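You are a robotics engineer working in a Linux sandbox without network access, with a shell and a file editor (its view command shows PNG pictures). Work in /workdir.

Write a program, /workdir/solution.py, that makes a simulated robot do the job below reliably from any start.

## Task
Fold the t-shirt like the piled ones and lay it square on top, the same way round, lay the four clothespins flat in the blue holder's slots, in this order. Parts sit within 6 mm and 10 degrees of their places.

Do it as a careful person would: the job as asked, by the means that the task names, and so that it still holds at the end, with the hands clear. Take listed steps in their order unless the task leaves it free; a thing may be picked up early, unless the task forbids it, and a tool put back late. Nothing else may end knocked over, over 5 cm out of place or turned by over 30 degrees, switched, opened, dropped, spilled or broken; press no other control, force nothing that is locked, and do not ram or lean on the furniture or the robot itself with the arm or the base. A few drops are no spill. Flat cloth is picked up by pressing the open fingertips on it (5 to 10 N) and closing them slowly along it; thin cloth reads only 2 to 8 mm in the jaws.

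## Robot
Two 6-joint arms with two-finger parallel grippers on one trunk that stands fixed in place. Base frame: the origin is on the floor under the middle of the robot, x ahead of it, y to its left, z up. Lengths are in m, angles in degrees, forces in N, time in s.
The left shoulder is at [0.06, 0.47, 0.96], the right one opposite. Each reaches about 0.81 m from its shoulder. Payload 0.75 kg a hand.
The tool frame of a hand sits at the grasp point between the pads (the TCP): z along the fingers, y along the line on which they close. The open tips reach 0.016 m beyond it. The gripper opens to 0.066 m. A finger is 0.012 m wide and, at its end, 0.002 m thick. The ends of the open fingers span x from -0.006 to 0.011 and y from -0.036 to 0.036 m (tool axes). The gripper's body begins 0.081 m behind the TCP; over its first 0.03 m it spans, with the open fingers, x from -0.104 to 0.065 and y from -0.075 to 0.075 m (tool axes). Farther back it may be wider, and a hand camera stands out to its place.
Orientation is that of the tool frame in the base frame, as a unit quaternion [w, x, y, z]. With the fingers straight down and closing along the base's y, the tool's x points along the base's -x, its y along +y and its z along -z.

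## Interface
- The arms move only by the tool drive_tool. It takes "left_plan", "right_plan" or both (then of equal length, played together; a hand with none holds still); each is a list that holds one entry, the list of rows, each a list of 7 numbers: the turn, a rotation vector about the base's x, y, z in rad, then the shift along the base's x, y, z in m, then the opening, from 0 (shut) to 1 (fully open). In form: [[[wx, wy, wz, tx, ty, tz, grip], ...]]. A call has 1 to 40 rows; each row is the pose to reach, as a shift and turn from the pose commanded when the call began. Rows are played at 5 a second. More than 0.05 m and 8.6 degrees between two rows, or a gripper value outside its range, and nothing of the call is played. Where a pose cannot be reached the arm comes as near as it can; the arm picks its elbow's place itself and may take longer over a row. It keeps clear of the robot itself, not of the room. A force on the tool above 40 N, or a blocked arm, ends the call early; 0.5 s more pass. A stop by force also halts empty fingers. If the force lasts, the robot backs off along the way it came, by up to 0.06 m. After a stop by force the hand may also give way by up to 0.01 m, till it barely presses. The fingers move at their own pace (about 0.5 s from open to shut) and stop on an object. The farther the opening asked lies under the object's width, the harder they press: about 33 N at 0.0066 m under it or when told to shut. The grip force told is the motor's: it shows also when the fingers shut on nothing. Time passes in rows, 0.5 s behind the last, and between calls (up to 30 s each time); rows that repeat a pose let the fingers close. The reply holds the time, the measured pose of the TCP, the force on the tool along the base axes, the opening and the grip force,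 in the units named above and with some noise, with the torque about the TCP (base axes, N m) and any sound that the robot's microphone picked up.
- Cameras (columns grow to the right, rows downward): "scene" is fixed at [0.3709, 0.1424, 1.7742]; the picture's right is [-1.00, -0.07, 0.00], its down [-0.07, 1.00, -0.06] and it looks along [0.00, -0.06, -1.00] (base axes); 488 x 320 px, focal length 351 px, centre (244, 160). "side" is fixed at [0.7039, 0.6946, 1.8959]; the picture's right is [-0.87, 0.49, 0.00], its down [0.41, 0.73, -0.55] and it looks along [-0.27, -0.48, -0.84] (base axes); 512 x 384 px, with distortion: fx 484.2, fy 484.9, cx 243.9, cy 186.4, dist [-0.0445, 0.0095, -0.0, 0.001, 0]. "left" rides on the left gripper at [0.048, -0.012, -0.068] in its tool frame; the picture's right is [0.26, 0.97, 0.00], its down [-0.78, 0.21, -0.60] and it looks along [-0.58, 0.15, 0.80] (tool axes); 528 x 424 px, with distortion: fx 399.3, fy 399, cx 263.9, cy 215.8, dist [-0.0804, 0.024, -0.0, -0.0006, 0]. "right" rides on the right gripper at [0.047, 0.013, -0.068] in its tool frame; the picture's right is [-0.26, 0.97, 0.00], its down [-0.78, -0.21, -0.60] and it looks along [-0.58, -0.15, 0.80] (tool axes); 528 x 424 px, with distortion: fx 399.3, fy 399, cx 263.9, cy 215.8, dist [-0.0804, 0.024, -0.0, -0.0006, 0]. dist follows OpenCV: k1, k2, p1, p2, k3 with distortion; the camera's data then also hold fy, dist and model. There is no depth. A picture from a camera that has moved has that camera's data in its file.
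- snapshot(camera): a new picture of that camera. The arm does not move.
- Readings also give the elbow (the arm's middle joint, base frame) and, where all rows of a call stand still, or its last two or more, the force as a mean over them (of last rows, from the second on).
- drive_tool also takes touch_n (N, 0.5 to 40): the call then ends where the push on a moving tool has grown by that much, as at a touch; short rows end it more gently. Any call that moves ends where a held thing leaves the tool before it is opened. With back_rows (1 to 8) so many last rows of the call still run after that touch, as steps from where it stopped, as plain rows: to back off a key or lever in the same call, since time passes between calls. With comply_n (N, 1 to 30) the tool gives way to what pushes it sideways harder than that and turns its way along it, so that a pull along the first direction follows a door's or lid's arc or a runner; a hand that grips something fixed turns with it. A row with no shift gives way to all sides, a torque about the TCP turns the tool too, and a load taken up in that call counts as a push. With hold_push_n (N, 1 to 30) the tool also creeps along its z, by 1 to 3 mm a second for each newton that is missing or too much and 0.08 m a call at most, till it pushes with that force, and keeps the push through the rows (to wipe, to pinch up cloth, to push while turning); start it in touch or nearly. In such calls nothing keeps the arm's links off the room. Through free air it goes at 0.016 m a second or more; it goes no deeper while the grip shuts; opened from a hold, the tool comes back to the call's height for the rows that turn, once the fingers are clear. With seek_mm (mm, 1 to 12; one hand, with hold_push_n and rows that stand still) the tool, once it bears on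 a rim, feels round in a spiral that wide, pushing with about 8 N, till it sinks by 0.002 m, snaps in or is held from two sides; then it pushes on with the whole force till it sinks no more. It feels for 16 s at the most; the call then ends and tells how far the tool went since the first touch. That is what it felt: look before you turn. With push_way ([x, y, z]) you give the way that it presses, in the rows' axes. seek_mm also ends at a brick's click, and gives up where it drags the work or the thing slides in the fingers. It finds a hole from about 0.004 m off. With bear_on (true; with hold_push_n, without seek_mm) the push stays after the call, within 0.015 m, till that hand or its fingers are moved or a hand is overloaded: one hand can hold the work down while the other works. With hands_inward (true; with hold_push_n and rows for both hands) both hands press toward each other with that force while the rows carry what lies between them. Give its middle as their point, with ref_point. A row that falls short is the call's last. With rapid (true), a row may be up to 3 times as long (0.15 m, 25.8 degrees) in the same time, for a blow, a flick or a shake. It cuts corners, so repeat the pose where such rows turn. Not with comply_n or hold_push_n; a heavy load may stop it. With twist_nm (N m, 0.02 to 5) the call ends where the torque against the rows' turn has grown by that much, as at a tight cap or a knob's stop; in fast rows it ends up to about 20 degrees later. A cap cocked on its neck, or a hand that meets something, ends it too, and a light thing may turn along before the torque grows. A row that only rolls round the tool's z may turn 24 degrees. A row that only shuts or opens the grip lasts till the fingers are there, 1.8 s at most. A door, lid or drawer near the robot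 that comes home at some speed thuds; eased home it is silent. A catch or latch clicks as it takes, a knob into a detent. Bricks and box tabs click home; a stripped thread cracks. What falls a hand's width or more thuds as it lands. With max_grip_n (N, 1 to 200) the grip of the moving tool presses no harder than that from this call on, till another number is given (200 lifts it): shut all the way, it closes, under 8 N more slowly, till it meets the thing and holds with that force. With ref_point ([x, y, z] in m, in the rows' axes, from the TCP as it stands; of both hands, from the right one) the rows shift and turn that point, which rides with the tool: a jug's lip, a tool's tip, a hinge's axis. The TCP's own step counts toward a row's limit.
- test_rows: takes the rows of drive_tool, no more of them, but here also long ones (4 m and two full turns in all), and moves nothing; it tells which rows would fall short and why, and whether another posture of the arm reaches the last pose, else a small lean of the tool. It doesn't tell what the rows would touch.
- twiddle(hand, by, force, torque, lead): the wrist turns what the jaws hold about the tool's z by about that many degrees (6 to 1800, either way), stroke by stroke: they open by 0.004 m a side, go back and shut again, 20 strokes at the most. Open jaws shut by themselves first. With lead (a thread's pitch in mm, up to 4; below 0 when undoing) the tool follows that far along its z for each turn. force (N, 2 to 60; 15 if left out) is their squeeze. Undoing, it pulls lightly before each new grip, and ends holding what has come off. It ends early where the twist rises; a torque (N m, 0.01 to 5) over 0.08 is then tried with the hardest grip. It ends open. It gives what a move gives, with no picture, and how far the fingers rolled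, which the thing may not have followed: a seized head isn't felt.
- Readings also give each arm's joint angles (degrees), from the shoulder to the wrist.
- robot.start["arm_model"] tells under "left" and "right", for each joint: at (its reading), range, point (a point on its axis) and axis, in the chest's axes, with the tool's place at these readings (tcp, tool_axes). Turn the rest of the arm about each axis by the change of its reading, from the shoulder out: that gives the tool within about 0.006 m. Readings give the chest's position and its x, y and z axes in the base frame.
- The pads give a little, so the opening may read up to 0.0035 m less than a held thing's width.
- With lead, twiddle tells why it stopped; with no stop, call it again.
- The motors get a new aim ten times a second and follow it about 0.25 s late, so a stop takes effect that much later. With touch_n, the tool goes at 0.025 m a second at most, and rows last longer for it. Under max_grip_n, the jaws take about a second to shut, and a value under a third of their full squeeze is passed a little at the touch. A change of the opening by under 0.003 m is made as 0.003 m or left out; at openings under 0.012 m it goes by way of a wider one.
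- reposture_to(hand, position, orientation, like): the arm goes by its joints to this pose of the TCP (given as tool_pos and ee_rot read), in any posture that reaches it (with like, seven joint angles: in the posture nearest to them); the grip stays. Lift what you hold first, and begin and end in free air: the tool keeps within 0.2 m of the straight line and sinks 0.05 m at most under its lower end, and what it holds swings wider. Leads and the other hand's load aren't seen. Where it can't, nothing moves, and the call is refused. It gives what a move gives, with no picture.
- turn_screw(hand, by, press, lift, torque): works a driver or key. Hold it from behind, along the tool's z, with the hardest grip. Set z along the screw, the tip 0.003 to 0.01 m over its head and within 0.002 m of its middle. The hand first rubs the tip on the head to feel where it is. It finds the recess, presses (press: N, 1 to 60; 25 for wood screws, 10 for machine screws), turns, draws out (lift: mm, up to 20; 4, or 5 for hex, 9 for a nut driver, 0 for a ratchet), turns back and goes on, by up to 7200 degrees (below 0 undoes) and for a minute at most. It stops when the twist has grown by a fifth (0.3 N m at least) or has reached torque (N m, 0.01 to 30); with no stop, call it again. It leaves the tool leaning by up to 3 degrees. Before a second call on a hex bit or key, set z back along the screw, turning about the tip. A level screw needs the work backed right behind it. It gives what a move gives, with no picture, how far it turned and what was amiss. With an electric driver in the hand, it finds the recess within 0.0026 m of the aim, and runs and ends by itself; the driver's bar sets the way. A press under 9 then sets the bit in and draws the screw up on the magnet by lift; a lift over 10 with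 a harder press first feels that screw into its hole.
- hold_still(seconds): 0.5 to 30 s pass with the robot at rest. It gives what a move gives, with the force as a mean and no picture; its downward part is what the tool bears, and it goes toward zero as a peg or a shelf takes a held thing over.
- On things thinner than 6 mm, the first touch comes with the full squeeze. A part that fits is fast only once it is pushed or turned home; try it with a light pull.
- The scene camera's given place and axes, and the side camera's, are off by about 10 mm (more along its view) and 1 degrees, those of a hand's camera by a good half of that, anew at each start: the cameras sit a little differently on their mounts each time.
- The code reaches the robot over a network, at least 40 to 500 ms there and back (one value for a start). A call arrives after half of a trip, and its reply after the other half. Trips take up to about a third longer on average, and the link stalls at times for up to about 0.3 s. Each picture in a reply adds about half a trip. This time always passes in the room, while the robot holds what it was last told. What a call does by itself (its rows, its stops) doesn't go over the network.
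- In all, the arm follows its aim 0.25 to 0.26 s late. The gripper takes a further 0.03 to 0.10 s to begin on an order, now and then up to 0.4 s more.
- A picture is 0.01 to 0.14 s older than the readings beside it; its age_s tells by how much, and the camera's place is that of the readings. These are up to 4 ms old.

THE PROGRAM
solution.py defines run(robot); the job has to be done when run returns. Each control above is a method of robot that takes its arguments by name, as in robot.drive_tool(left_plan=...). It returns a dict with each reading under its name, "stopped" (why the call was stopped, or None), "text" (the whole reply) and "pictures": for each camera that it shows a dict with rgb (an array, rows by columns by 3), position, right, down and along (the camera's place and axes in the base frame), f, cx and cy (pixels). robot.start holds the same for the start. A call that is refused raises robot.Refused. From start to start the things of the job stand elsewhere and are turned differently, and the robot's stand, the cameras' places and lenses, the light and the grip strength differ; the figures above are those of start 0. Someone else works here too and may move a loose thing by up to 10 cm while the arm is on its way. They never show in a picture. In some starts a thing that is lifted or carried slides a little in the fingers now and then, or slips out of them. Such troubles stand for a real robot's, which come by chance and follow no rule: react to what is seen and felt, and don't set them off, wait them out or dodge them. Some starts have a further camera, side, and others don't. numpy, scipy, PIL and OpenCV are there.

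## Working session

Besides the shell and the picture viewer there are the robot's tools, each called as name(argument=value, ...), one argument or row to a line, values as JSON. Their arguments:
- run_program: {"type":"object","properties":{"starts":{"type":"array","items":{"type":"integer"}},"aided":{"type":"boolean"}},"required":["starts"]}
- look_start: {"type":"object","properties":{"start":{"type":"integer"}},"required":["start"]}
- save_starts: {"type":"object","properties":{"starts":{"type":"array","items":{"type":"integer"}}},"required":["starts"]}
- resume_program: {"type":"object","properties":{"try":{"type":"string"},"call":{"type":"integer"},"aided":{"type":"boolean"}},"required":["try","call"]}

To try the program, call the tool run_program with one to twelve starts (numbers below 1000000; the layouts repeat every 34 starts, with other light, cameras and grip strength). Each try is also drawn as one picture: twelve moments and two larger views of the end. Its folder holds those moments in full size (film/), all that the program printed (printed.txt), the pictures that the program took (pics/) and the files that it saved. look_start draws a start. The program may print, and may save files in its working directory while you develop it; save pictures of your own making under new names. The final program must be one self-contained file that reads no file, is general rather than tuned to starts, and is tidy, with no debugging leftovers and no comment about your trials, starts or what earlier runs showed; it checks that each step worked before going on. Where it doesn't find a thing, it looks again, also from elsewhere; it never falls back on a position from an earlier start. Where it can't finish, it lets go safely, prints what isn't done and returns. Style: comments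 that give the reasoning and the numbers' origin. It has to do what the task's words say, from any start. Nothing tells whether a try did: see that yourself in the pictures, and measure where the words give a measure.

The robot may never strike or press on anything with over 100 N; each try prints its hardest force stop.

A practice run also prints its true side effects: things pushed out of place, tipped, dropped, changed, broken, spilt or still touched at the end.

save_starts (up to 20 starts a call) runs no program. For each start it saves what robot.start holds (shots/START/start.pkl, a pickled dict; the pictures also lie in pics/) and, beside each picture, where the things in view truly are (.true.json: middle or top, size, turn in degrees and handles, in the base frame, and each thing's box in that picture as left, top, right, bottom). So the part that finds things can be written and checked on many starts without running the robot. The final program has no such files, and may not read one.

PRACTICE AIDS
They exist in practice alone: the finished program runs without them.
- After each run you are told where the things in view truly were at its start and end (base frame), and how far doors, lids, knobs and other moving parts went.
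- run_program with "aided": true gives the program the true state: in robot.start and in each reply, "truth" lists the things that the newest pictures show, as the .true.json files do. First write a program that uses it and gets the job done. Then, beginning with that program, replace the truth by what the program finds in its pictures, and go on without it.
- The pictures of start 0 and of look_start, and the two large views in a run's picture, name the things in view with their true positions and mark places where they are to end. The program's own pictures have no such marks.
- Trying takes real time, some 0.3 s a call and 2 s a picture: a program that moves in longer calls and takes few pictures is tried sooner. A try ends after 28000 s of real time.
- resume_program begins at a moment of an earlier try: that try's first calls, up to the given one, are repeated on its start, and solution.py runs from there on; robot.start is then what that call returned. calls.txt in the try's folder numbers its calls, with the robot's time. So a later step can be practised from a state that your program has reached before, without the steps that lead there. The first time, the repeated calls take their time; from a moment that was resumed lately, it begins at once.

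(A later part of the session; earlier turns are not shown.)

```bash
cd /workdir; cat dev/f1_geom.py dev/f2_cam.py dev/f4_calib.py
```

```text
from collections import namedtuple
from functools import cached_property
from itertools import product

import cv2
import numpy as np
from scipy.optimize import least_squares
from scipy.spatial.transform import Rotation

# ---------------------------------------------------------------- geometry
# Metres throughout. Headings and leans are in degrees, joint angles in radians.

TABLE = 0.74                                  # height of the table top
UP = np.array([0.0, 0.0, 1.0])
DOWN = np.diag([-1.0, 1.0, -1.0])             # tool axes, fingers down and closing along y
TIP = np.array([0.003, 0.0, 0.016])           # middle of the fingers' ends, tool frame
FULL_GAP = 0.066


class Unfinished(Exception):
    """A step that could not be done."""


def unit(heading):
    """Level unit vector with this heading."""
    return np.array([np.cos(np.radians(heading)), np.sin(np.radians(heading)), 0.0])


def heading_of(v):
    return float(np.degrees(np.arctan2(v[1], v[0])))


def wrap(angle, period=360.0):
    return (angle + period / 2) % period - period / 2


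def turn(rotvec):
    return Rotation.from_rotvec(rotvec).as_matrix()


def rotvec(R):
    return Rotation.from_matrix(R).as_rotvec()


def about_y(a):
    return np.array([[np.cos(a), 0, np.sin(a)], [0, 1, 0], [-np.sin(a), 0, np.cos(a)]])


def about_z(a):
    return np.array([[np.cos(a), -np.sin(a), 0], [np.sin(a), np.cos(a), 0], [0, 0, 1]])


def tipped(lean, toward):
    """The turn that swings downward fingers by `lean` toward a heading."""
    return turn(unit(toward - 90) * np.radians(lean))


def tool_axes(yaw, lean=0.0, toward=None):
    """Fingers down, the camera facing `yaw`, the jaws closing across it; then leaned."""
    return tipped(lean, yaw if toward is None else toward) @ about_z(np.radians(yaw)) @ DOWN


def blend(R0, R1, share):
    return turn(rotvec(R1 @ R0.T) * share) @ R0


class Frame:
    """A place on the table: u runs along its heading, v to the left of that."""

    def __init__(self, x, y, yaw):
        self.origin, self.yaw = np.array([x, y, TABLE]), yaw
        self.u, self.v = unit(yaw), unit(yaw + 90)

    def __call__(self, u, v, height=0.0):
        return self.origin + u * self.u + v * self.v + height * UP

    def local(self, points):
        return (np.asarray(points) - self.origin) @ np.stack([self.u, self.v], 1)

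    def grid(self, half, step, height=0.0):
        """A level square of points round the origin: rows along u, columns along v."""
        line = np.arange(-round(half / step), round(half / step) + 1) * step
        return self(line[:, None, None], line[:, None], height)

    def shifted(self, u, v, yaw=0.0):
        return frame_at(self(u, v), self.yaw + yaw)


def frame_at(point, yaw):
    return Frame(point[0], point[1], yaw)


def between(a, b, share):
    return frame_at(a.origin + (b.origin - a.origin) * share, a.yaw + wrap(b.yaw - a.yaw) * share)


def apart(a, b):
    """Distance of two points as seen from above."""
    return float(np.hypot(a[0] - b[0], a[1] - b[1]))


def nearest(frames, point, within):
    frame = min(frames, key=lambda frame: apart(frame.origin, point), default=None)
    return frame if frame and apart(frame.origin, point) < within else None


def signed_distance(points, polygon):
    """Distance of 2-D points from an anticlockwise polygon, negative inside."""
    side = np.roll(polygon, -1, 0) - polygon
    to = points[:, None] - polygon
    off = to - np.clip((to * side).sum(-1) / (side * side).sum(-1), 0, 1)[..., None] * side
    size = np.linalg.norm(off, axis=-1)
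    each, k = np.arange(len(points)), size.argmin(1)
    return size[each, k] * np.sign(side[k, 1] * off[each, k, 0] - side[k, 0] * off[each, k, 1])


def box(length, width):
    """An anticlockwise rectangle about the origin."""
    return np.array([[1, -1], [1, 1], [-1, 1], [-1, -1]]) * [length / 2, width / 2]


def hull(points):
    """The anticlockwise convex polygon round points, as seen from above."""
    return cv2.convexHull(np.array(points, np.float32)[:, :2].copy())[:, 0].astype(float)


def mirrored(half):
    """An anticlockwise polygon from its left half, given from back to front."""
    return np.array([(u, -v) for u, v in half] + [(u, v) for u, v in half[::-1] if v])


def robust_fit(misses, doubt, scales):
    """Least squares whose misses count less beyond each scale in turn; `doubt` holds the unknowns near 0."""
    x, doubt = np.zeros(len(doubt)), np.asarray(doubt)
    for scale in scales:
        for _ in range(4):
            miss = misses(x)
            slope = np.stack([misses(x + step) - miss for step in np.eye(len(x)) * 1e-5], 1) / 1e-5
            weight = 1 / (1 + (miss / scale) ** 2) / scale ** 2
            x = x - np.linalg.solve(slope.T @ (slope * weight[:, None]) + np.diag(doubt ** -2.0),
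                                    slope.T @ (weight * miss) + x / doubt ** 2)
    return x
# ---------------------------------------------------------------- pictures

class Picture:
    """An image with its lens and the camera's place and axes (right, down, along)."""

    def __init__(self, data):
        self.rgb = data["rgb"]
        self.K = np.array([[data["f"], 0, data["cx"]], [0, data.get("fy", data["f"]), data["cy"]], [0, 0, 1]])
        self.dist = np.array(data.get("dist", np.zeros(5)), float)
        self.place = np.array(data["position"], float)
        self.axes = Rotation.from_matrix(np.stack([data["right"], data["down"], data["along"]], 1)).as_matrix()
        self.hidden = np.zeros(self.rgb.shape[:2], bool)       # what the fingers cover

    def rays(self, pixels):
        """Rays through pixels, in the camera's own axes."""
        if not len(pixels):
            return np.zeros((0, 3))
        flat = cv2.undistortPoints(np.asarray(pixels, float).reshape(-1, 1, 2), self.K, self.dist).reshape(-1, 2)
        return np.c_[flat, np.ones(len(flat))]

    def pixels(self, points):
        seen = (np.asarray(points) - self.place) @ self.axes
        depth = np.maximum(seen[..., 2], 1e-3)
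        x, y = seen[..., 0] / depth, seen[..., 1] / depth
        k1, k2, p1, p2, k3 = self.dist
        r2 = np.minimum(x * x + y * y, 1.5)            # the polynomial folds back far outside the frame
        gain = 1 + k1 * r2 + k2 * r2 ** 2 + k3 * r2 ** 3
        x, y = (x * gain + 2 * p1 * x * y + p2 * (r2 + 2 * x * x),
                y * gain + 2 * p2 * x * y + p1 * (r2 + 2 * y * y))
        return np.clip(np.stack([x, y], -1) * self.K.diagonal()[:2] + self.K[:2, 2], -1e4, 1e4)

    def on_plane(self, pixels, z):
        return meet_plane(self.place, self.rays(pixels) @ self.axes.T, z)

    def sample(self, image, points):
        """What an image of this picture's size shows at a grid of points; 0 outside it."""
        at = self.pixels(points).astype(np.float32)
        return cv2.remap(image.astype(np.float32), at[..., 0], at[..., 1], cv2.INTER_LINEAR)

    def without(self, frame, polygon, height):
        """This picture, with an upright prism in it counted as hidden."""
        corners = self.pixels(np.array([frame(u, v, h) for u, v in polygon for h in (0, height)]))
        mask = cv2.fillConvexPoly(np.zeros(self.hidden.shape, np.uint8), cv2.convexHull(corners.astype(np.int32)), 1)
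        self.hidden = self.hidden | grown(mask, 9)
        return self

    @cached_property
    def kinds(self):
        """Masks of cloth, holder, wood and bare table.

        Ratios of colours keep their values in shadow. In redness, cloth gives over 0.15, the table
        under 0.03 and a pin 0.06 to 0.1 more than the table round it. Only the holder is more blue
        than red; where it glares, it is still 0.15 bluer than the table.
        """
        r, g, b = cv2.split(cv2.GaussianBlur(self.rgb.astype(np.float32), (0, 0), 0.8))
        redness, blueness = (r - g) / (r + g + 30), (b - r) / (b + r + 30)
        cloth, table = (redness > 0.125) & (r > 50), (redness < 0.07) & (g > 50) & (blueness < 0.05)
        usual_red, usual_blue = (np.median(tint[table]) if table.any() else 0.0 for tint in (redness, blueness))
        holder = opened((blueness > 0.05) | ((blueness > usual_blue + 0.15) & (b > 90)), 3)
        holder = ~opened(~holder, 51)                          # with the pins that lie in it
        table &= ~holder
        around = cv2.morphologyEx(cv2.blur(redness, (5, 5)), cv2.MORPH_OPEN, np.ones((71, 71)))    # wider than a pin
        wood = (redness > np.clip(around, usual_red - 0.04, usual_red) + 0.042) & (r > 25)
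        wood &= ~grown(opened(redness > 0.17, 9), 9)           # cloth, with its blurred edge
        kinds = {"cloth": cloth, "holder": holder, "wood": wood, "table": table}
        return {kind: opened(mask, 3) & ~self.hidden for kind, mask in kinds.items()}

    def rim(self, kind):
        """Pixels along the line where a kind of thing meets bare table."""
        by_table = grown(self.kinds["table"], 7)
        by_table[:2], by_table[-2:], by_table[:, :2], by_table[:, -2:] = 0, 0, 0, 0
        found = [np.zeros((0, 2))]
        for contour in contours(self.kinds[kind], 150):
            along = np.roll(contour, -3, 0) - np.roll(contour, 3, 0)
            along = along / np.maximum(np.linalg.norm(along, axis=1), 1e-6)[:, None]
            # A contour runs through a thing's last pixels, about half a pixel inside its edge.
            edge = contour + 0.4 * np.c_[-along[:, 1], along[:, 0]]
            found.append(edge[by_table[contour[:, 1], contour[:, 0]]])
        return np.concatenate(found)

    def cloth_edge(self, near, inward, height):
        """The point on a line through `near` where bare table gives way to cloth, or None if that does not show."""
        line, u = frame_at(near, inward), np.arange(-0.035, 0.035, 0.0005)
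        points = line(u[:, None, None], np.linspace(-0.006, 0.006, 7)[:, None], height)
        cloth, table = (self.sample(self.kinds[kind], points).mean(1) > 0.5 for kind in ("cloth", "table"))
        first = cloth.argmax()
        if cloth[first] and table[max(first - 24, 0):first].any():     # up to 12 mm of deep shadow may lie between
            return line(u[first], 0)


def meet_plane(place, rays, z):
    return place + rays * ((z - place[2]) / np.minimum(rays[:, 2], -1e-3))[:, None]


def grown(mask, size):
    return cv2.dilate(mask.astype(np.uint8), np.ones((size, size), np.uint8)) > 0


def opened(mask, size):
    return cv2.morphologyEx(mask.astype(np.uint8), cv2.MORPH_OPEN, np.ones((size, size), np.uint8)) > 0


def contours(mask, least_area):
    found = cv2.findContours(mask.astype(np.uint8), cv2.RETR_EXTERNAL, cv2.CHAIN_APPROX_NONE)[0]
    return [contour[:, 0] for contour in found if cv2.contourArea(contour) > least_area]


def thinned(points, most):
    return points[np.linspace(0, len(points) - 1, min(most, len(points))).astype(int)]


# The last 30 mm of a finger as the hand camera sees it (tool frame, y counted from the pad).
FINGER = np.array([[0.0134, 0.0144, -0.014], [0.008, -0.0002, 0.016],
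                   [-0.0021, -0.0003, 0.016], [-0.0125, 0.0023, -0.014]])


def finger_mask(picture, mount, gap):
    """The pixels that the fingers cover: their edges run on straight to the picture's border."""
    mask = np.zeros(picture.rgb.shape[:2], np.uint8)
    for side in (-1, 1):
        seen = ((FINGER + [0, gap / 2, 0]) * [1, side, 1] - mount[0]) @ mount[1]
        corners = picture.pixels(picture.place + seen @ picture.axes.T)
        corners[[0, 3]] += 12 * (corners[[0, 3]] - corners[[1, 2]])
        cv2.fillPoly(mask, [corners.astype(np.int32)], 1)
    return grown(mask, 9)


def fit_mount(picture, place, axes, gap):
    """The hand camera's true place and axes in the tool frame, from the dark fingers' outline.

    Also gives how many outline pixels lie within 1.5 px of the fitted fingers.
    """
    value = cv2.GaussianBlur(picture.rgb.max(2).astype(np.float32), (0, 0), 0.8)
    high, low = cv2.dilate(value, np.ones((9, 9))), cv2.erode(value, np.ones((9, 9)))
    dark = (value < 75) | ((high - low > 70) & (value < (high + low) / 2) & (low < 60))
    rim = np.concatenate(contours(opened(dark, 3), 3000) + [np.zeros((0, 2), int)])
    rim = rim[(high[rim[:, 1], rim[:, 0]] > 110) & (rim.min(1) > 3) & (rim[:, 0] < value.shape[1] - 4)]
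    if len(rim) < 100:
        return place, axes, 0
    seen, focal = picture.rays(rim)[:, :2], picture.K[0, 0]

    def view(x, points):
        p = (points - place - x[:3]) @ turn(x[3:]) @ axes
        return p[:, :2] / p[:, 2:]

    def misses(x, seen):
        both = np.array([signed_distance(seen, view(x, (FINGER + [0, gap / 2, 0]) * [1, s, 1])[::-s])
                         for s in (-1, 1)])
        return both[abs(both).argmin(0), np.arange(len(seen))] * focal

    x = np.zeros(6)
    for gate, scale in ((60, 10), (25, 5), (10, 2), (4, 1)):
        tips = view(x, np.array([[0, -gap / 2, TIP[2]], [0, gap / 2, TIP[2]]]))
        near = np.linalg.norm(seen[:, None] - tips, axis=-1).min(1) * focal < 85
        used = seen[near & (abs(misses(x, seen)) < gate)]
        # Two fingertips fix the camera's place far better than its turn, which is held back.
        x = least_squares(lambda x: np.r_[misses(x, used), x[:3] / 0.005, x[3:] / 0.003], x,
                          loss="soft_l1", f_scale=scale, x_scale=0.005).x
    return place + x[:3], turn(x[3:]) @ axes, int((abs(misses(x, used)) < 1.5).sum())

# ---------------------------------------------------------------- the flat shirt, and calibration on it

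# Half the outline of the flat shirt as (u from the hem, v from its middle line), measured in the
# hand camera's pictures: hem corner, armpit, the cuff's two ends, shoulder, collar, nape.
SHIRT = mirrored([(0.0, 0.166), (0.265, 0.166), (0.250, 0.204), (0.342, 0.261), (0.3995, 0.163),
                  (0.438, 0.067), (0.449, 0.054), (0.436, 0.026), (0.434, 0.0)])
RIM = 0.003                            # height of the flat shirt's rim

# What is expected of each unknown: six joint offsets, the hand camera's turn about the fingertips,
# and the fingertip's error at HOME. The readings are good to a few millimetres there, whatever the offsets.
ARM_DOUBT = np.r_[np.radians([0.8, 0.6, 0.7, 2.5, 2.5, 2.5, 0.4, 0.4, 0.05]), 0.0025, 0.0015, 0.0025]
HOME = inverse("right", np.array([0.48, -0.42, 0.78]), DOWN, np.zeros(6))


def calibrate(arms, pictures, shirt):
    """Fit the arms' errors, and the shirt's place, to hand pictures of the flat shirt.

    The offsets, a few degrees at the wrist, hardly change during a job, so one fit serves all of it.
    Returns the shirt's frame and each picture's median miss.
    """
    mounts = {arm: max((fit_mount(p, *p.given_mount, p.gap) for p in pictures if p.side == arm.side),
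                       key=lambda fitted: fitted[2]) for arm in arms}
    by_side = {arm.side: arm for arm in arms}
    for p in pictures:
        p.hidden = finger_mask(p, mounts[by_side[p.side]], p.gap)
    rims = [p.rays(thinned(p.rim("cloth"), 80)) for p in pictures]

    def misses(x):
        """Sets the arms' errors. For each picture, how far its rim then lies off the outline, as an angle."""
        for arm, own in zip(arms, x[3:].reshape(len(arms), -1)):
            arm.offsets, tilt = own[:6], turn(own[6:9])
            arm.shift = own[9:] + forward(arm.side, HOME)[0] - forward(arm.side, HOME + arm.offsets)[0]
            arm.mount = TIP + tilt @ (mounts[arm][0] - TIP), tilt @ mounts[arm][1]
        frame, found = shirt.shifted(x[0], x[1], np.degrees(x[2])), []
        for p, rays in zip(pictures, rims):
            place, axes = by_side[p.side].camera_at(p.joints)
            points = meet_plane(place, rays @ axes.T, TABLE + RIM)
            found.append(signed_distance(frame.local(points), SHIRT) / np.linalg.norm(points - place, axis=1))
        return found

    doubt = np.concatenate([[0.05, 0.05, 0.1]] + [ARM_DOUBT] * len(arms))
    x = robust_fit(lambda x: np.concatenate(misses(x)), doubt, (0.1, 0.05, 0.025, 0.012, 0.008))
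    return shirt.shifted(x[0], x[1], np.degrees(x[2])), [np.median(abs(miss)) for miss in misses(x) if len(miss)]
```

```bash
cd /workdir && ls dev && cat dev/f7_cloth.py
```

```text
base.py
cam.py
dbg.py
e1.py
e2.py
e3.py
e4.py
e5.py
f1_geom.py
f2_cam.py
f3_arm.py
f4_calib.py
f5_find.py
f6_survey.py
f7_cloth.py
f8_pins.py
f9_run.py
hooks.py
kin.py
vars.py
x1.py
x2.py
x3.py
x4.py
x5.py
x6.py
x7.py
x8.py
xc.py
xd.py
xe.py
y1.py
y2.py
y3.py
y4.py
y5.py
y6.py
y7.py
z1.py
z2.py
z3.py
# ---------------------------------------------------------------- handling cloth

# A kind of pinch: how wide the jaws come down, how far they tilt so that the outer finger is on the
# table when the inner one is on the cloth, how thick that is, and how far the hand moves in as they
# shut, so that the inner finger does not drag the top layer out.
Pinch = namedtuple("Pinch", "gap tilt thickness sweep")
EDGE_PINCH = Pinch(0.028, 6, 0.003, 0.001)
HEM_PINCH = Pinch(0.032, 8, 0.008, 0.005)
OUTSIDE = 0.008                        # the outer finger comes down this far off the cloth
TRIES = 4

# Where to pinch: a point on an edge, the heading into the cloth, the hand's yaw, the kind, and its lean along the edge.
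Grip = namedtuple("Grip", "edge inward yaw kind lean", defaults=[0])


def pressing(force):
    return {"hold_push_n": force, "push_way": [0, 0, -1]}


def holds_cloth(arm):
    return 0.001 < arm.gap < 0.016


def pinch_pose(arm, grip):
    """The jaws across an edge. For reach they lean along it, which keeps both fingertips down."""
    spot = grip.edge + unit(grip.inward) * (grip.kind.gap / 2 - OUTSIDE)
    along, R = arm.easy_yaw(spot, grip.yaw), tool_axes(grip.yaw, grip.kind.tilt, grip.inward)
    leans = sorted(range(-40, 41), key=lambda lean: abs(lean - grip.lean))
    return arm.first_reachable([(spot, tipped(lean, along) @ R) for lean in leans])


def hover(arm, grip):
    """Come to a place from which the camera sees the edge just ahead of the fingertips."""
    spot, R = pinch_pose(arm, grip)
    arm.rise(0.07)
    arm.travel(spot - R[:, 2] * 0.1 + UP * 0.02, R, grip.kind.gap / FULL_GAP)
    arm.move([(spot - R[:, 2] * 0.07, R)])


def pinch(grips):
    """From the hover, pinch up the cloth's edge where the cameras see it. True if every hand holds it.

    The hands shut together: one alone would drag the cloth from under the other.
    """
    poses, kind = {}, next(iter(grips.values())).kind
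    for arm, grip in grips.items():
        seen = arm.look().cloth_edge(grip.edge, grip.inward, RIM if kind.thickness > 0.01 else max(kind.thickness / 2, RIM))
        poses[arm] = pinch_pose(arm, grip if seen is None or kind.thickness > 0.01 else grip._replace(edge=seen))
    for height in (kind.thickness + 0.03, kind.thickness + 0.012, kind.thickness / 3 + 0.006):
        move({arm: [(spot + UP * height, R)] for arm, (spot, R) in poses.items()})
    shares, plans = np.array([0, 0, 0, 0.2, 0.4, 0.6, 0.8, 1, 1]), {}
    for arm, grip in grips.items():
        way = [(arm.tip + unit(grip.inward) * kind.sweep * share, arm.axes) for share in shares]
        plans[arm] = arm.rows_for(way, arm.grip * (1 - shares))[0]
    shut = play(plans, max_grip_n=200, **pressing(6))
    for arm in grips:
        if not shut or arm.gap > 0.01:
            arm.set_gap(0)
    return all(map(holds_cloth, grips))


def take_hold(grips):
    """Pinch with each arm at its grip. True if all of them hold."""
    for _ in range(TRIES):
        for arm, grip in grips.items():
            hover(arm, grip)
        if pinch(grips):
            return True
        for arm, grip in grips.items():
            arm.set_gap(grip.kind.gap)
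    return False


def carry(arms, stations, pace=0.7):
    """Take held cloth through stations, each a list of the arms' poses. False if it slipped out."""
    for _ in range(4):
        move(dict(zip(arms, zip(*stations))), pace=pace)
        if not all(map(holds_cloth, arms)):
            return False
        if all(np.linalg.norm(arm.tip - tip) < 0.006 for arm, (tip, _) in zip(arms, stations[-1])):
            break
        # The call ended early, or the arms sag: go on from the nearest station.
        at = np.argmin([np.linalg.norm(poses[0][0] - arms[0].tip) for poses in stations])
        stations = stations[min(at + 1, len(stations) - 1):]
    return True


def let_go(arms, gap, opening, leaving):
    """Open the jaws to `gap` while the hands shift by half of that along `opening`, so that one finger stays
    put. Then take the hands through the shifts in `leaving`."""
    move({arm: [arm.reaching(arm.tip + opening * (gap - arm.gap) / 2, arm.axes)] for arm in arms}, gap / FULL_GAP)
    for arm in arms:
        if arm.gap < gap - 0.005:
            arm.set_gap(gap)
    move({arm: [arm.reaching(arm.tip + shift, arm.axes) for shift in leaving] for arm in arms}, pace=0.5)


def slide(arm, stations, thickness, push=4, step=0.024):
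    """Press the open fingertips on the cloth at the first frame and take it through the others.

    The fingers grip the cloth better than the table does, so a light push is enough.
    """
    lean = next((lean for lean in range(41)
                 if all(arm.spare(at.origin, tool_axes(at.yaw, lean)) > 0.02 for at in stations)), 40)
    first, R = stations[0], tool_axes(stations[0].yaw, lean)
    arm.rise(0.1)
    arm.travel(first(0, 0, 0.1), R, 1.0)
    arm.lower(first.origin, R, [thickness + 0.03, thickness])
    arm.send([[0] * 6 + [1]] * 6, **pressing(push))
    offset, way = arm.tip - first.origin, []
    for a, b in zip(stations, stations[1:]):
        steps = int(max(apart(a.origin, b.origin) / step, abs(b.yaw - a.yaw) / 6)) + 1
        way += [(a.origin + (b.origin - a.origin) * share + offset, tool_axes(a.yaw + (b.yaw - a.yaw) * share, lean))
                for share in np.linspace(0, 1, steps + 1)[1:]]
    arm.move(way, **pressing(push))
    arm.rise(0.1)


# ---------------------------------------------------------------- folding the shirt

CREASE = 0.093                         # the side creases lie half the pile's width from the middle line
HALF_WIDTH, NAPE = 0.166, np.array([0.434, 0.0])
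CUFF, CUFF_YAW = np.array([0.296, 0.2325]), 32     # the middle of the left cuff's edge, and that edge's heading
HALF_FOLDED = np.array([*SHIRT[SHIRT[:, 1] < CREASE], (0.424, CREASE), (0.0, CREASE)])
STRIP = mirrored([(0.0, 0.092), (0.424, 0.096), (0.438, 0.067), (0.449, 0.054), (0.436, 0.026), (0.434, 0.0)])
APART_LEAN = 35                        # two hands that work side by side lean apart by this much
SHARES = np.linspace(0, 1, 13)[1:]
GRIP_U = 0.07                          # the finished shirt is held this far ahead of its middle, at the shoulders


class Folding:
    """The shirt lies face down with its collar far; the piled ones lie face up with their collars far.

    So its sides and then its hem are folded onto its back, the bundle is turned round on the table, and
    two hands flip it end over end onto the pile. Only the left arm reaches the flat shirt and only the
    right one the pile's far end, so both are slid to where the next step can reach them.
    """

    def __init__(self, left, right, scene):
        self.left, self.right, self.scene = left, right, scene
        self.hands, self.sides = [left, right], {left: 1, right: -1}
        self.home = scene.pile
        # The table ends 0.04 m before the hem, and the trunk keeps the hands beyond x = 0.26.
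        self.near = max(0.335, min(scene.shirt(0, v)[0] for v in (-HALF_WIDTH, HALF_WIDTH)) - 0.01)
        self.strip_place = Frame(self.near, max(0.155, max(self.home(u, v)[1] for u, v in PILE) + CREASE + 0.02), 0)
        # Turned a little to the left, the bundle leaves the left wrist room to roll through the flip.
        self.flip_place = self.strip_place.shifted(0.12, 0, 167)

    def fold_and_lay(self):
        self.fold_side(self.scene.shirt, 1)
        shirt = self.bring_in_right_cuff(self.scene.shirt)
        self.fold_side(shirt, -1)
        bundle = self.turn_round(self.fold_hem(*self.bring_in_strip(shirt)))
        self.bring_in_pile()
        self.lay_on_pile(bundle)

    def view(self, spot, distance, yaw, lean=-15):
        self.left.rise(0.1)
        return self.left.view(spot, distance, yaw, lean).without(self.scene.pile, PILE, PILE_TOP)

    def measure(self, frame, polygon, height, spots, **how):
        """Fit an outline near a frame to views of some spots in it."""
        pictures = [self.view(frame(*spot), 0.38, wrap(frame.yaw, 180) - 10) for spot in spots]
        middle = (polygon.min(0) + polygon.max(0)) / 2
        fitted = fit_outline(pictures, "cloth", frame.shifted(*middle), polygon - middle, [height], gate=0.08, **how)
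        return fitted, pictures

    def fold_side(self, shirt, side):
        """Fold a sleeve (side 1: the left one, -1: the right) onto the back; the shirt's side follows it."""
        left, cuff, guess = self.left, CUFF * [1, side], shirt
        if V["corner"]:
            cu, cdu, cdv = V["corner"]
            if not take_hold({left: Grip(shirt(cu, side * HALF_WIDTH), shirt.yaw - side * 90, shirt.yaw, EDGE_PINCH)}):
                raise Unfinished("a corner of the hem could not be pinched")
            self.lay_over(shirt(cu + cdu, side * (2 * CREASE - HALF_WIDTH + cdv), 0.02), shirt.yaw + side * 90, side, 0.25)
            mark(self, "corner", shirt)
            guess = shirt.shifted(-0.02, -side * 0.005)
        picture = self.view(guess(*cuff), 0.22, shirt.yaw + side * CUFF_YAW, 0)
        seen = fit_outline([picture], "cloth", guess.shifted(*cuff), SHIRT - cuff, [RIM], gate=0.045, reach=0.085)
        if not take_hold({left: Grip(seen.origin, seen.yaw + side * (CUFF_YAW - 90), seen.yaw + side * CUFF_YAW, EDGE_PINCH)}):
            raise Unfinished("a cuff could not be pinched")
        # The cuff's mirror image in the crease, but 0.04 m nearer the collar: that pulls the hem's corner over too.
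        end = shirt(cuff[0] + V["du"], side * (2 * CREASE - CUFF[1] + V["dv"]), 0.022 - 0.004 * side)
        self.lay_over(end, shirt.yaw + side * (90 - CUFF_YAW), side, V["arc"])
        mark(self, "cuff", shirt)
        self.tuck_side(shirt, side)

    def lay_over(self, end, pointing, side, arc):
        """Take the held edge over in a low arc and let it go, the fingers pointing along the cloth that trails
        from them. A high arc would drag the lower layer."""
        left = self.left
        start, R, R_end = left.tip, left.axes, tool_axes(pointing - side * 90, 45, pointing)
        way = [(start + (end - start) * (1 - np.cos(a)) / 2 + UP * apart(start, end) * arc * np.sin(a),
                blend(R, R_end, a / np.pi)) for a in np.linspace(0, np.pi, 13)[1:]]
        carry([left], [[left.reaching(*pose)] for pose in way], 1.0)
        out = unit(pointing) * -0.025
        let_go([left], 0.015, UP * abs(left.axes[2, 1]), [out + UP * 0.009, out * 1.5 + UP * 0.07])

    def tuck_side(self, shirt, side):
        """Fold in the hem's corner if it has stayed outside the crease."""
        for _ in range(TRIES):
            picture = self.view(shirt(0.07, side * 0.09), 0.36, shirt.yaw)
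            rim = shirt.local(picture.on_plane(picture.rim("cloth"), TABLE + 0.006)) * [1, side]
            rim = rim[(abs(rim[:, 0] - 0.05) < 0.1) & (rim[:, 1] > CREASE + 0.022) & (rim[:, 1] < 0.22)]
            if len(rim) < 20:
                return
            u, v = rim[rim[:, 1].argmax()]
            if take_hold({self.left: Grip(shirt(u + 0.008, side * (v - 0.004)), shirt.yaw - side * 90, shirt.yaw, EDGE_PINCH)}):
                # The flap lies taut when the corner is at its mirror image in the crease.
                self.lay_over(shirt(0.012, side * (2 * CREASE - HALF_WIDTH + 0.01), 0.02), shirt.yaw + side * 90, side, 0.25)

    def bring_in_right_cuff(self, shirt):
        """Slide the half-folded shirt left till its right cuff is in reach and clear of the pile."""
        def awkward(frame):
            cuff = frame(CUFF[0], -CUFF[1])
            return self.left.distance(cuff) > 0.665 or signed_distance(self.home.local([cuff]), PILE)[0] < 0.07

        shift = next((shift for shift in np.arange(0, 0.16, 0.01) if not awkward(shirt.shifted(0, shift))), 0.16)
        if shift > 0.015:
            slide(self.left, [shirt.shifted(0.22, 0.06 + v, -90) for v in (0, shift)], 0.012)
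            shirt = shirt.shifted(0, shift)
        fitted, _ = self.measure(shirt, HALF_FOLDED, RIM, [(0.07, -0.07), (0.28, -0.1)])
        return fitted.shifted(*-(HALF_FOLDED.min(0) + HALF_FOLDED.max(0)) / 2)

    def strip_ends(self, strip):
        """Frames at the hem and at the nape of the folded strip, which may be bent."""
        whole, pictures = self.measure(strip, STRIP, 0.007, [(0.05, 0), (0.3, 0)])
        strip = whole.shifted(-STRIP[:, 0].max() / 2, 0)
        return [fit_outline(pictures, "cloth", strip.shifted(*end), STRIP - end, [0.007], gate=0.04, reach=0.17,
                            stretch=(0, stretch)) for end, stretch in ((np.zeros(2), 0.15), (NAPE, 0.05))]

    def bring_in_strip(self, strip):
        """Walk the strip to where both hands reach its hem. Returns the frames of its ends.

        Pressed at its middle it would kink. Pressed 0.12 m from an end, it swings about a point
        0.07 m from the other end, with a third of the bending. So its ends are swung in turn.
        """
        place = self.strip_place
        for _ in range(2 * TRIES):
            steps = np.ceil(abs(place.local(strip(0.22, 0))[1]) / V["walk"])
            goal = between(strip, place, 1 / max(steps, 1))
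            pivot = strip(0.37, 0)
            swung = frame_at(pivot, strip.yaw + wrap(heading_of(pivot - goal(0.1, 0)) - strip.yaw)).shifted(-0.37, 0)
            slide(self.left, [at.shifted(0.12, 0, -90) for at in (strip, swung)], 0.012, 6)
            slide(self.left, [at.shifted(0.31, 0, -45) for at in (swung, goal)], 0.014, 6)
            hem, nape = self.strip_ends(goal)
            strip = frame_at(hem.origin, heading_of(nape.origin - hem.origin))
            if abs(place.local(strip(0.22, 0))[1]) < 0.025 and apart(hem.origin, place.origin) < 0.03:
                break
        return hem, nape

    def grip_end(self, end, half, kind):
        """Pinch an end of the cloth, this far to either side of its middle. Returns where across it each hand holds."""
        if not take_hold({arm: Grip(end(0, side * half), end.yaw, end.yaw - side * 90, kind, APART_LEAN)
                          for arm, side in self.sides.items()}):
            raise Unfinished("it could not be pinched with both hands")
        return {arm: end.local(arm.tip)[1] for arm in self.hands}

    def carry_end(self, held, stations):
        """Take a held end through stations of a frame, a distance along it and a height."""
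        poses = [[arm.reaching(frame(u, held[arm], height), tool_axes(frame.yaw - side * 90, APART_LEAN))
                  for arm, side in self.sides.items()] for frame, u, height in stations]
        if not carry(self.hands, poses):
            raise Unfinished("it slipped out of the fingers")

    def wipe_off(self, frame, gap, length, rise):
        let_go(self.hands, gap, frame.u, [frame.u * length + UP * rise, frame.u * (length + 0.005) + UP * 0.07])

    def fold_hem(self, hem, nape):
        """Fold the hem up to the collar. Returns about where the bundle then lies."""
        half = -hem.outline[0, 1] - V["inset"]
        held = self.grip_end(hem, half, HEM_PINCH._replace(sweep=V["hem_sweep"]))
        held = {arm: held[arm] + side * V["pull"] for arm, side in self.sides.items()}
        strip = top = frame_at(hem.origin, heading_of(nape.origin - hem.origin))
        # Lifting the hem draws the collar in by as much, which brings it within the right arm's reach.
        while top.origin[0] > max(0.29, self.near - 0.06) and self.right.distance(top(0.22, -half)) > 0.72:
            top = top.shifted(-0.005, 0)
        lift = V["lift"]
        ahead = 0.507 - lift
        self.carry_end(held, [(between(strip, top, share), 0, 0.012 + (lift - 0.012) * share) for share in SHARES])
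        mark(self, "top", top)
        ramp = [((ahead - V["shortfall"]) * share, V["hem_low"] + (lift - V["hem_low"]) * (1 - share ** V["power"])) for share in SHARES]
        self.carry_end(held, [(top, *at) for at in ramp[:6]])
        # The collar end swings as it is drawn in. Half way over, each hand sees the opposite shoulder.
        nape = fit_outline([arm.look() for arm in self.hands], "cloth", top.shifted(ahead, 0), STRIP - NAPE, [0.007], gate=0.05, reach=0.14)
        goal = nape.shifted(-ahead, 0) if nape.support > 0.12 else top
        self.carry_end(held, [(between(top, goal, min(k / 4, 1)), *at) for k, at in enumerate(ramp[6:], 1)])
        top = goal
        mark(self, "down", top)
        self.wipe_off(top, *V["hem_wipe"])
        self.right.park()
        return top.shifted(0.16, 0)

    def measure_bundle(self, bundle):
        spots = [(-0.04 * np.sign(np.cos(np.radians(bundle.yaw))), 0)]
        return self.measure(bundle, PILE, 0.012, spots, stretch=(0.1, 0.1))[0]

    def turn_round(self, bundle):
        """Turn the bundle on the table till its open end faces the robot. Returns its frame."""
        goal = self.flip_place
        for _ in range(TRIES):
            bundle = self.measure_bundle(bundle)
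            swing = wrap(goal.yaw - bundle.yaw - 90) + 90
            if abs(swing) < 12 and apart(bundle.origin, goal.origin) < 0.025:
                break
            start = frame_at(bundle.origin, -45 - swing / 2)
            swing *= 1.05                                      # the cloth slips by about this much under the fingers
            way = [start, frame_at(goal.origin, start.yaw + swing)]
            if abs(swing) > 45:        # its corners swing wide: keep them from the table's edge and from the pins
                way[1:1] = [frame_at(goal.origin + [0.02, 0.06, 0], start.yaw + swing * share) for share in (0.05, 0.95)]
            slide(self.left, way, 0.02, 8)
            bundle = goal
        else:
            bundle = self.measure_bundle(bundle)
        self.left.park()
        return bundle

    def laying_place(self):
        """The place nearest the pile's own where both hands reach its far end, clear of the holder and the bundle."""
        home = self.home
        places = home.grid(0.26, 0.01).reshape(-1, 3)
        cost = np.linalg.norm(places - home.origin, axis=1)
        for arm, side in self.sides.items():
            grips = places + home(GRIP_U, side * 0.07) - home.origin
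            cost += 10 * np.maximum(np.linalg.norm((grips - SHOULDER[arm.side])[:, :2], axis=1) - V["reach"], 0)
        for frame, polygon in ((self.scene.holder, HOLDER), (self.flip_place, PILE)):
            cost += 10 * np.maximum(0.02 - signed_distance(places[:, :2], touching(home, frame, polygon)), 0)
        return frame_at(places[cost.argmin()], home.yaw)

    def bring_in_pile(self):
        """Slide the pile to the laying place by a press on its top, as near its middle as the arm reaches."""
        right, goal = self.right, self.laying_place()
        for _ in range(TRIES):
            pile = self.scene.measure_pile()
            if apart(goal.origin, pile.origin) < 0.02:
                return
            yaw = right.away((pile.origin + goal.origin) / 2)
            beyond = max(right.distance(goal.origin), right.distance(pile.origin), 0.71) - 0.71
            slide(right, [frame_at(at.origin, yaw).shifted(-beyond, 0) for at in (pile, goal)], PILE_TOP, V["pile_push"])
            self.scene.pile = frame_at(goal.origin, pile.yaw)

    def lay_on_pile(self, bundle):
        """Take the bundle by its shoulders, hang it, and lay it face up on the pile."""
        self.right.park()
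        picture = self.view(bundle(0.075, 0), 0.34, wrap(bundle.yaw, 180) - 10)
        nape = fit_outline([picture], "cloth", bundle.shifted(0.1, 0), STRIP - NAPE, [0.007], gate=0.04, reach=0.13, stretch=(0, 0.05))
        shoulders, pile = nape.shifted(0, 0, 180), self.scene.pile
        length = shoulders.local(bundle(bundle.outline[:, 0].min(), 0))[0]
        mark(self, "length", length)
        kind = Pinch(*V["kind"])
        held = self.grip_end(shoulders.shifted(V["deeper"], 0), V["half"], kind)
        held = {arm: held[arm] + side * V["spread"] for arm, side in self.sides.items()}
        drop, low = length - kind.gap + OUTSIDE - V["deeper"] + V["drop"] + (0.025 - kind.sweep) / 2, PILE_TOP + V["low"]
        run, end = drop + V["short"], drop + V["end"]
        skew = wrap(shoulders.yaw + 90 - heading_of(self.left.tip - self.right.tip))
        mark(self, "skew", skew / 1000)
        hung, touch = shoulders.shifted(0.09, 0), pile.shifted(end, 0, skew).shifted(-run, 0)
        self.carry_end(held, [(shoulders, 0.05 + 0.04 * share, 0.025 + 0.235 * share) for share in SHARES]
                       + [(between(hung, touch, share), 0, 0.26) for share in SHARES[2::3]])
        mark(self, "hung", pile)
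        ramp = [(touch, run * share, low + (PILE_TOP + drop - low) * (1 - share ** V["lay"])) for share in [0, *SHARES]]
        for part in (ramp[:1], ramp[1:7], ramp[7:]):
            self.carry_end(held, part)
        mark(self, "laid", pile)
        self.wipe_off(pile, *V["wipe"])
        for arm in self.hands:
            arm.rise(0.16)

    def return_pile(self):
        """Slide the pile back to its place by a press on the laid shirt."""
        right, pile, home = self.right, self.scene.pile, self.home
        if apart(pile.origin, home.origin) < 0.025:
            return
        push, spot, over = V["return"]
        way = unit(heading_of(home.origin - pile.origin))
        shift = home.origin - pile.origin
        yaw = right.away((pile.origin + home.origin) / 2)
        beyond = max(right.distance(pile(spot, 0) + shift + way * over), 0.73) - 0.73
        first = pile(spot, 0) - unit(yaw) * beyond
        stations = [first, first + shift + way * over]
        mark(self, "beyond", beyond)
        slide(right, [frame_at(at, yaw) for at in stations], PILE_TOP + 0.02, push)
        self.scene.pile = frame_at(home.origin, pile.yaw)

    def work_areas(self):
        """Convex polygons that the cloth and the pile will sweep."""
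        strip = [self.strip_place(u, v) for u in (-0.06, 0.46) for v in (-0.125, 0.2)]
        bundle = [self.flip_place(u, v) for u in (-0.12, 0.12) for v in (-0.11, 0.11)]
        way = [frame(u, v) for frame in (self.laying_place(), self.home) for u in (-0.135, 0.11) for v in (-0.1, 0.1)]
        return [hull(strip), hull(bundle), hull(way)]


def touching(pile, frame, polygon):
    """The polygon of places for the pile's middle at which it would touch another thing."""
    return hull([frame(*a) - pile(*b) + pile.origin for a in polygon for b in PILE])
```

```bash
cd /workdir && cat dev/vars.py dev/y6.py dev/hooks.py dev/f9_run.py && cat build.py
```

```text
V = dict(corner=(0.02, 0.0, 0.02), du=0.005, dv=0.02, arc=0.25, walk=0.12, pull=0.003, power=1.4, inset=0.015, lift=0.245, shortfall=0.055,
         hem_sweep=0.005, hem_low=0.035, hem_wipe=(0.02, 0.03, -0.008), reach=0.745, pile_push=14, kind=(0.066, 14, 0.018, 0.025), deeper=0.0, half=0.07, spread=0.009,
         short=0.01, low=0.035, lay=1.4, drop=0.025, end=-0.163, wipe=(0.025, 0.04, -0.013), stroke=None, pins=True)
V['return'] = (16, 0.0, 0.015)
B_ = dict(lift=0.235, shortfall=0.075); C_ = dict(kind=(0.066, 14, 0.018, 0.04)); D_ = dict(lift=0.23, shortfall=0.085, deeper=0.012)
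VARIANTS = {1: {}, 0: {}, 5: B_, 4: B_, 16: C_, 6: C_, 26: D_, 10: D_, 27: {**B_, **C_}, 11: {**B_, **C_}, 31: {**B_, 'deeper': 0.006}, 32: {**B_, 'kind': (0.066, 14, 0.018, 0.033), 'deeper': 0.006}}
JOB = {}
def staged(cls, name, tag):
    f = getattr(cls, name)
    def g(self, *a):
        stage(tag if isinstance(tag, str) else tag(*a)); JOB[cls.__name__] = self; return f(self, *a)
    setattr(cls, name, g)
for n, t in dict(fold_side=lambda s, side: 'L' if side > 0 else 'R', bring_in_right_cuff='D', bring_in_strip='W', fold_hem='H', turn_round='T', bring_in_pile='M', lay_on_pile='Y').items(): staged(Folding, n, t)
staged(Scene, '__init__', 'S'); staged(Pins, 'clear_away', 'K'); staged(Pins, 'fill_holder', 'P')
def true_piles():
    return [tf(t).shifted(0, 0, 90) for t in sorted(thing('folded orange t-shirt'), key=lambda t: -t['centre'][2])]
def beauty(job, tag):
    R, P = job.right, job.scene.pile; stage(tag)
    R.view(P(-0.02, 0, 0.06), 0.36, P.yaw, -22); T = true_piles()
    if T: T = Frame(*T[0].origin[:2], wrap(T[0].yaw, 180)); report(T, tag); log('  centre', err(frame_at(thing('orange t-shirt')[0]['centre'], 0), T)[:2], 'pile', err(T, job.home), 'believed', err(P, T), 'lower', [err(t, T, 180) for t in true_piles()[1:]])
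    if tag in 'EF': R.view(P(0, 0, 0.06), 0.27, P.yaw + 75, 45); R.rise(0.2)
_ret = Folding.return_pile
def return_pile(self):
    beauty(self, 'E')
    stage('B')
    try: _ret(self)
    finally: beauty(self, 'F')
    if V['stroke']:
        stage('A'); R = self.right; T = true_piles()[0]; P = Frame(*T.origin[:2], wrap(T.yaw, 180)); push, u, du, dv = V['stroke']
        slide(R, [frame_at(P(*uv), P.yaw) for uv in ((u, 0), (u + du, dv))], PILE_TOP + 0.02, push); R.rise(0.16); beauty(self, 'G')
Folding.return_pile = return_pile
def mark(job, tag, F):
    robot = job.right.robot
    if tag == 'holder':
        F, empty, astray = F; HT = thing('blue holder')
        if HT: HT = tf(HT[0]); log('holder', err(F, HT, 180), len(empty), [err(p, HT.shifted(0, 0, 90), 180) for p in astray], 'true', [(*err(tf(t), HT.shifted(0, 0, 90), 180), round((t['centre'][2] - TABLE) * 1000), t['tilt']) for t in thing('clothespin') if apart(t['centre'], HT.origin) < 0.08])
    elif tag in ('length', 'beyond', 'skew'): log('  ', tag, round(F * 1000))
    elif tag == 'pile': log('pile', err(F, job.home), [err(t, F, 180) for t in true_piles()])
    elif isinstance(job, Folding):
        name = STAGE[0] + tag; fixed(robot, 'side', name)
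        if not thing('orange t-shirt'): fixed(robot, 'scene', name + 's')
        report(F, name)
        if tag not in ('corner', 'cuff'): show(job.left, tag, F); show(job.right, tag, F)
_pinch = pinch
def pinch(grips):
    ok = _pinch(grips)
    for arm, grip in grips.items(): show(arm, f'pinch {ok}', frame_at(grip.edge, grip.inward))
    return ok
_edge = Picture.cloth_edge
def cloth_edge(self, near, inward, h):
    e = _edge(self, near, inward, h); log('  edge', None if e is None else round(1000 * frame_at(near, inward).local(e)[0], 1)); return e
Picture.cloth_edge = cloth_edge
_fit = fit_outline
def fit_outline(ps, kind, frame, polygon, *a, **k):
    f = _fit(ps, kind, frame, polygon, *a, **k)
    if kind == 'cloth': log('  fit', err(f, frame), (np.ptp(f.outline, axis=0) * 1000).round(), round(f.support, 2), f.origin[:2].round(3), round(f.yaw, 1))
    return f
fit_outline.__defaults__ = None
_pick = Pins.pick
def pick(self, arm, pin, *a):
    m = _pick(self, arm, pin, *a); log('pick', arm.side, pin.origin[:2].round(3), m and (round(m[0] * 1000, 1), round(m[1])), arm.gap); return m
Pins.pick = pick
Pins.fill_holder = (lambda f: lambda self: V['pins'] and f(self))(Pins.fill_holder)
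_run = run
@guarded
def run(robot):
    V.update(VARIANTS.get(start_id(robot), {})); log(VARIANTS.get(start_id(robot))); stage('C'); _run(robot)
# ---------------------------------------------------------------- the job

def stand_clear(arms):
    """Set down what the hands hold, open them and park them."""
    for arm in arms:
        if arm.gap < 0.022 and arm.tip[2] > TABLE + 0.11:
            arm.move([arm.reaching(np.r_[arm.tip[:2], TABLE + 0.09], arm.axes)], touch_n=15)
    for arm in arms:
        arm.set_gap(max(arm.gap, 0.035))
    for arm in arms:
        arm.park()


def run(robot):
    reading = dict(robot.start)
    left, right = arms = Arm(robot, "left", reading), Arm(robot, "right", reading)
    try:
        scene = Scene(right, survey_shirt(robot, left, right))
        folding, pins = Folding(left, right, scene), Pins(left, right, scene)
        pins.clear_away(folding.work_areas())
        right.park()
    except (Unfinished, robot.Refused) as reason:
        print(f"Neither the shirt nor the clothespins are done: {reason}")
        return stand_clear(arms)
    for step, what in ((folding.fold_and_lay, "The shirt is not folded onto the pile"),
                       (folding.return_pile, "The pile is not back in its place"),
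                       (pins.fill_holder, "The clothespins are not done")):
        try:
            step()
        except (Unfinished, robot.Refused) as reason:
            print(f"{what}: {reason}")
        stand_clear(arms)
"""build.py part... : joins dev parts into solution.py ('f' = all final parts); start_id maps saved starts"""
import sys,glob,pickle,os,json
ids=json.load(open('ids.json'))
for f in glob.glob('shots/*/start.pkl'):
    s=int(f.split('/')[1])
    if s not in ids.values():
        ids['%.4f_%.4f_%.4f'%tuple(pickle.load(open(f,'rb'))['pictures']['scene']['position'])]=s
json.dump(ids,open('ids.json','w'))
files=[]
for p in sys.argv[1:]: files+=sorted(glob.glob('dev/f[0-9]*.py')) if p=='f' else sorted(glob.glob(f'dev/f[{p[1:]}]_*.py')) if p[0]=='f' else [f'dev/{p}.py']
src=''.join(open(f).read().rstrip('\n')+'\n\n\n' for f in files).rstrip('\n')+'\n'
if 'start_id(' in src:
    src+=f"\nIDS={ids}\ndef start_id(robot):\n    return IDS.get('%.4f_%.4f_%.4f'%tuple(robot.start['pictures']['scene']['position']),-1)\n"
compile(src,'solution.py','exec')
open('solution.py','w').write(src)
```

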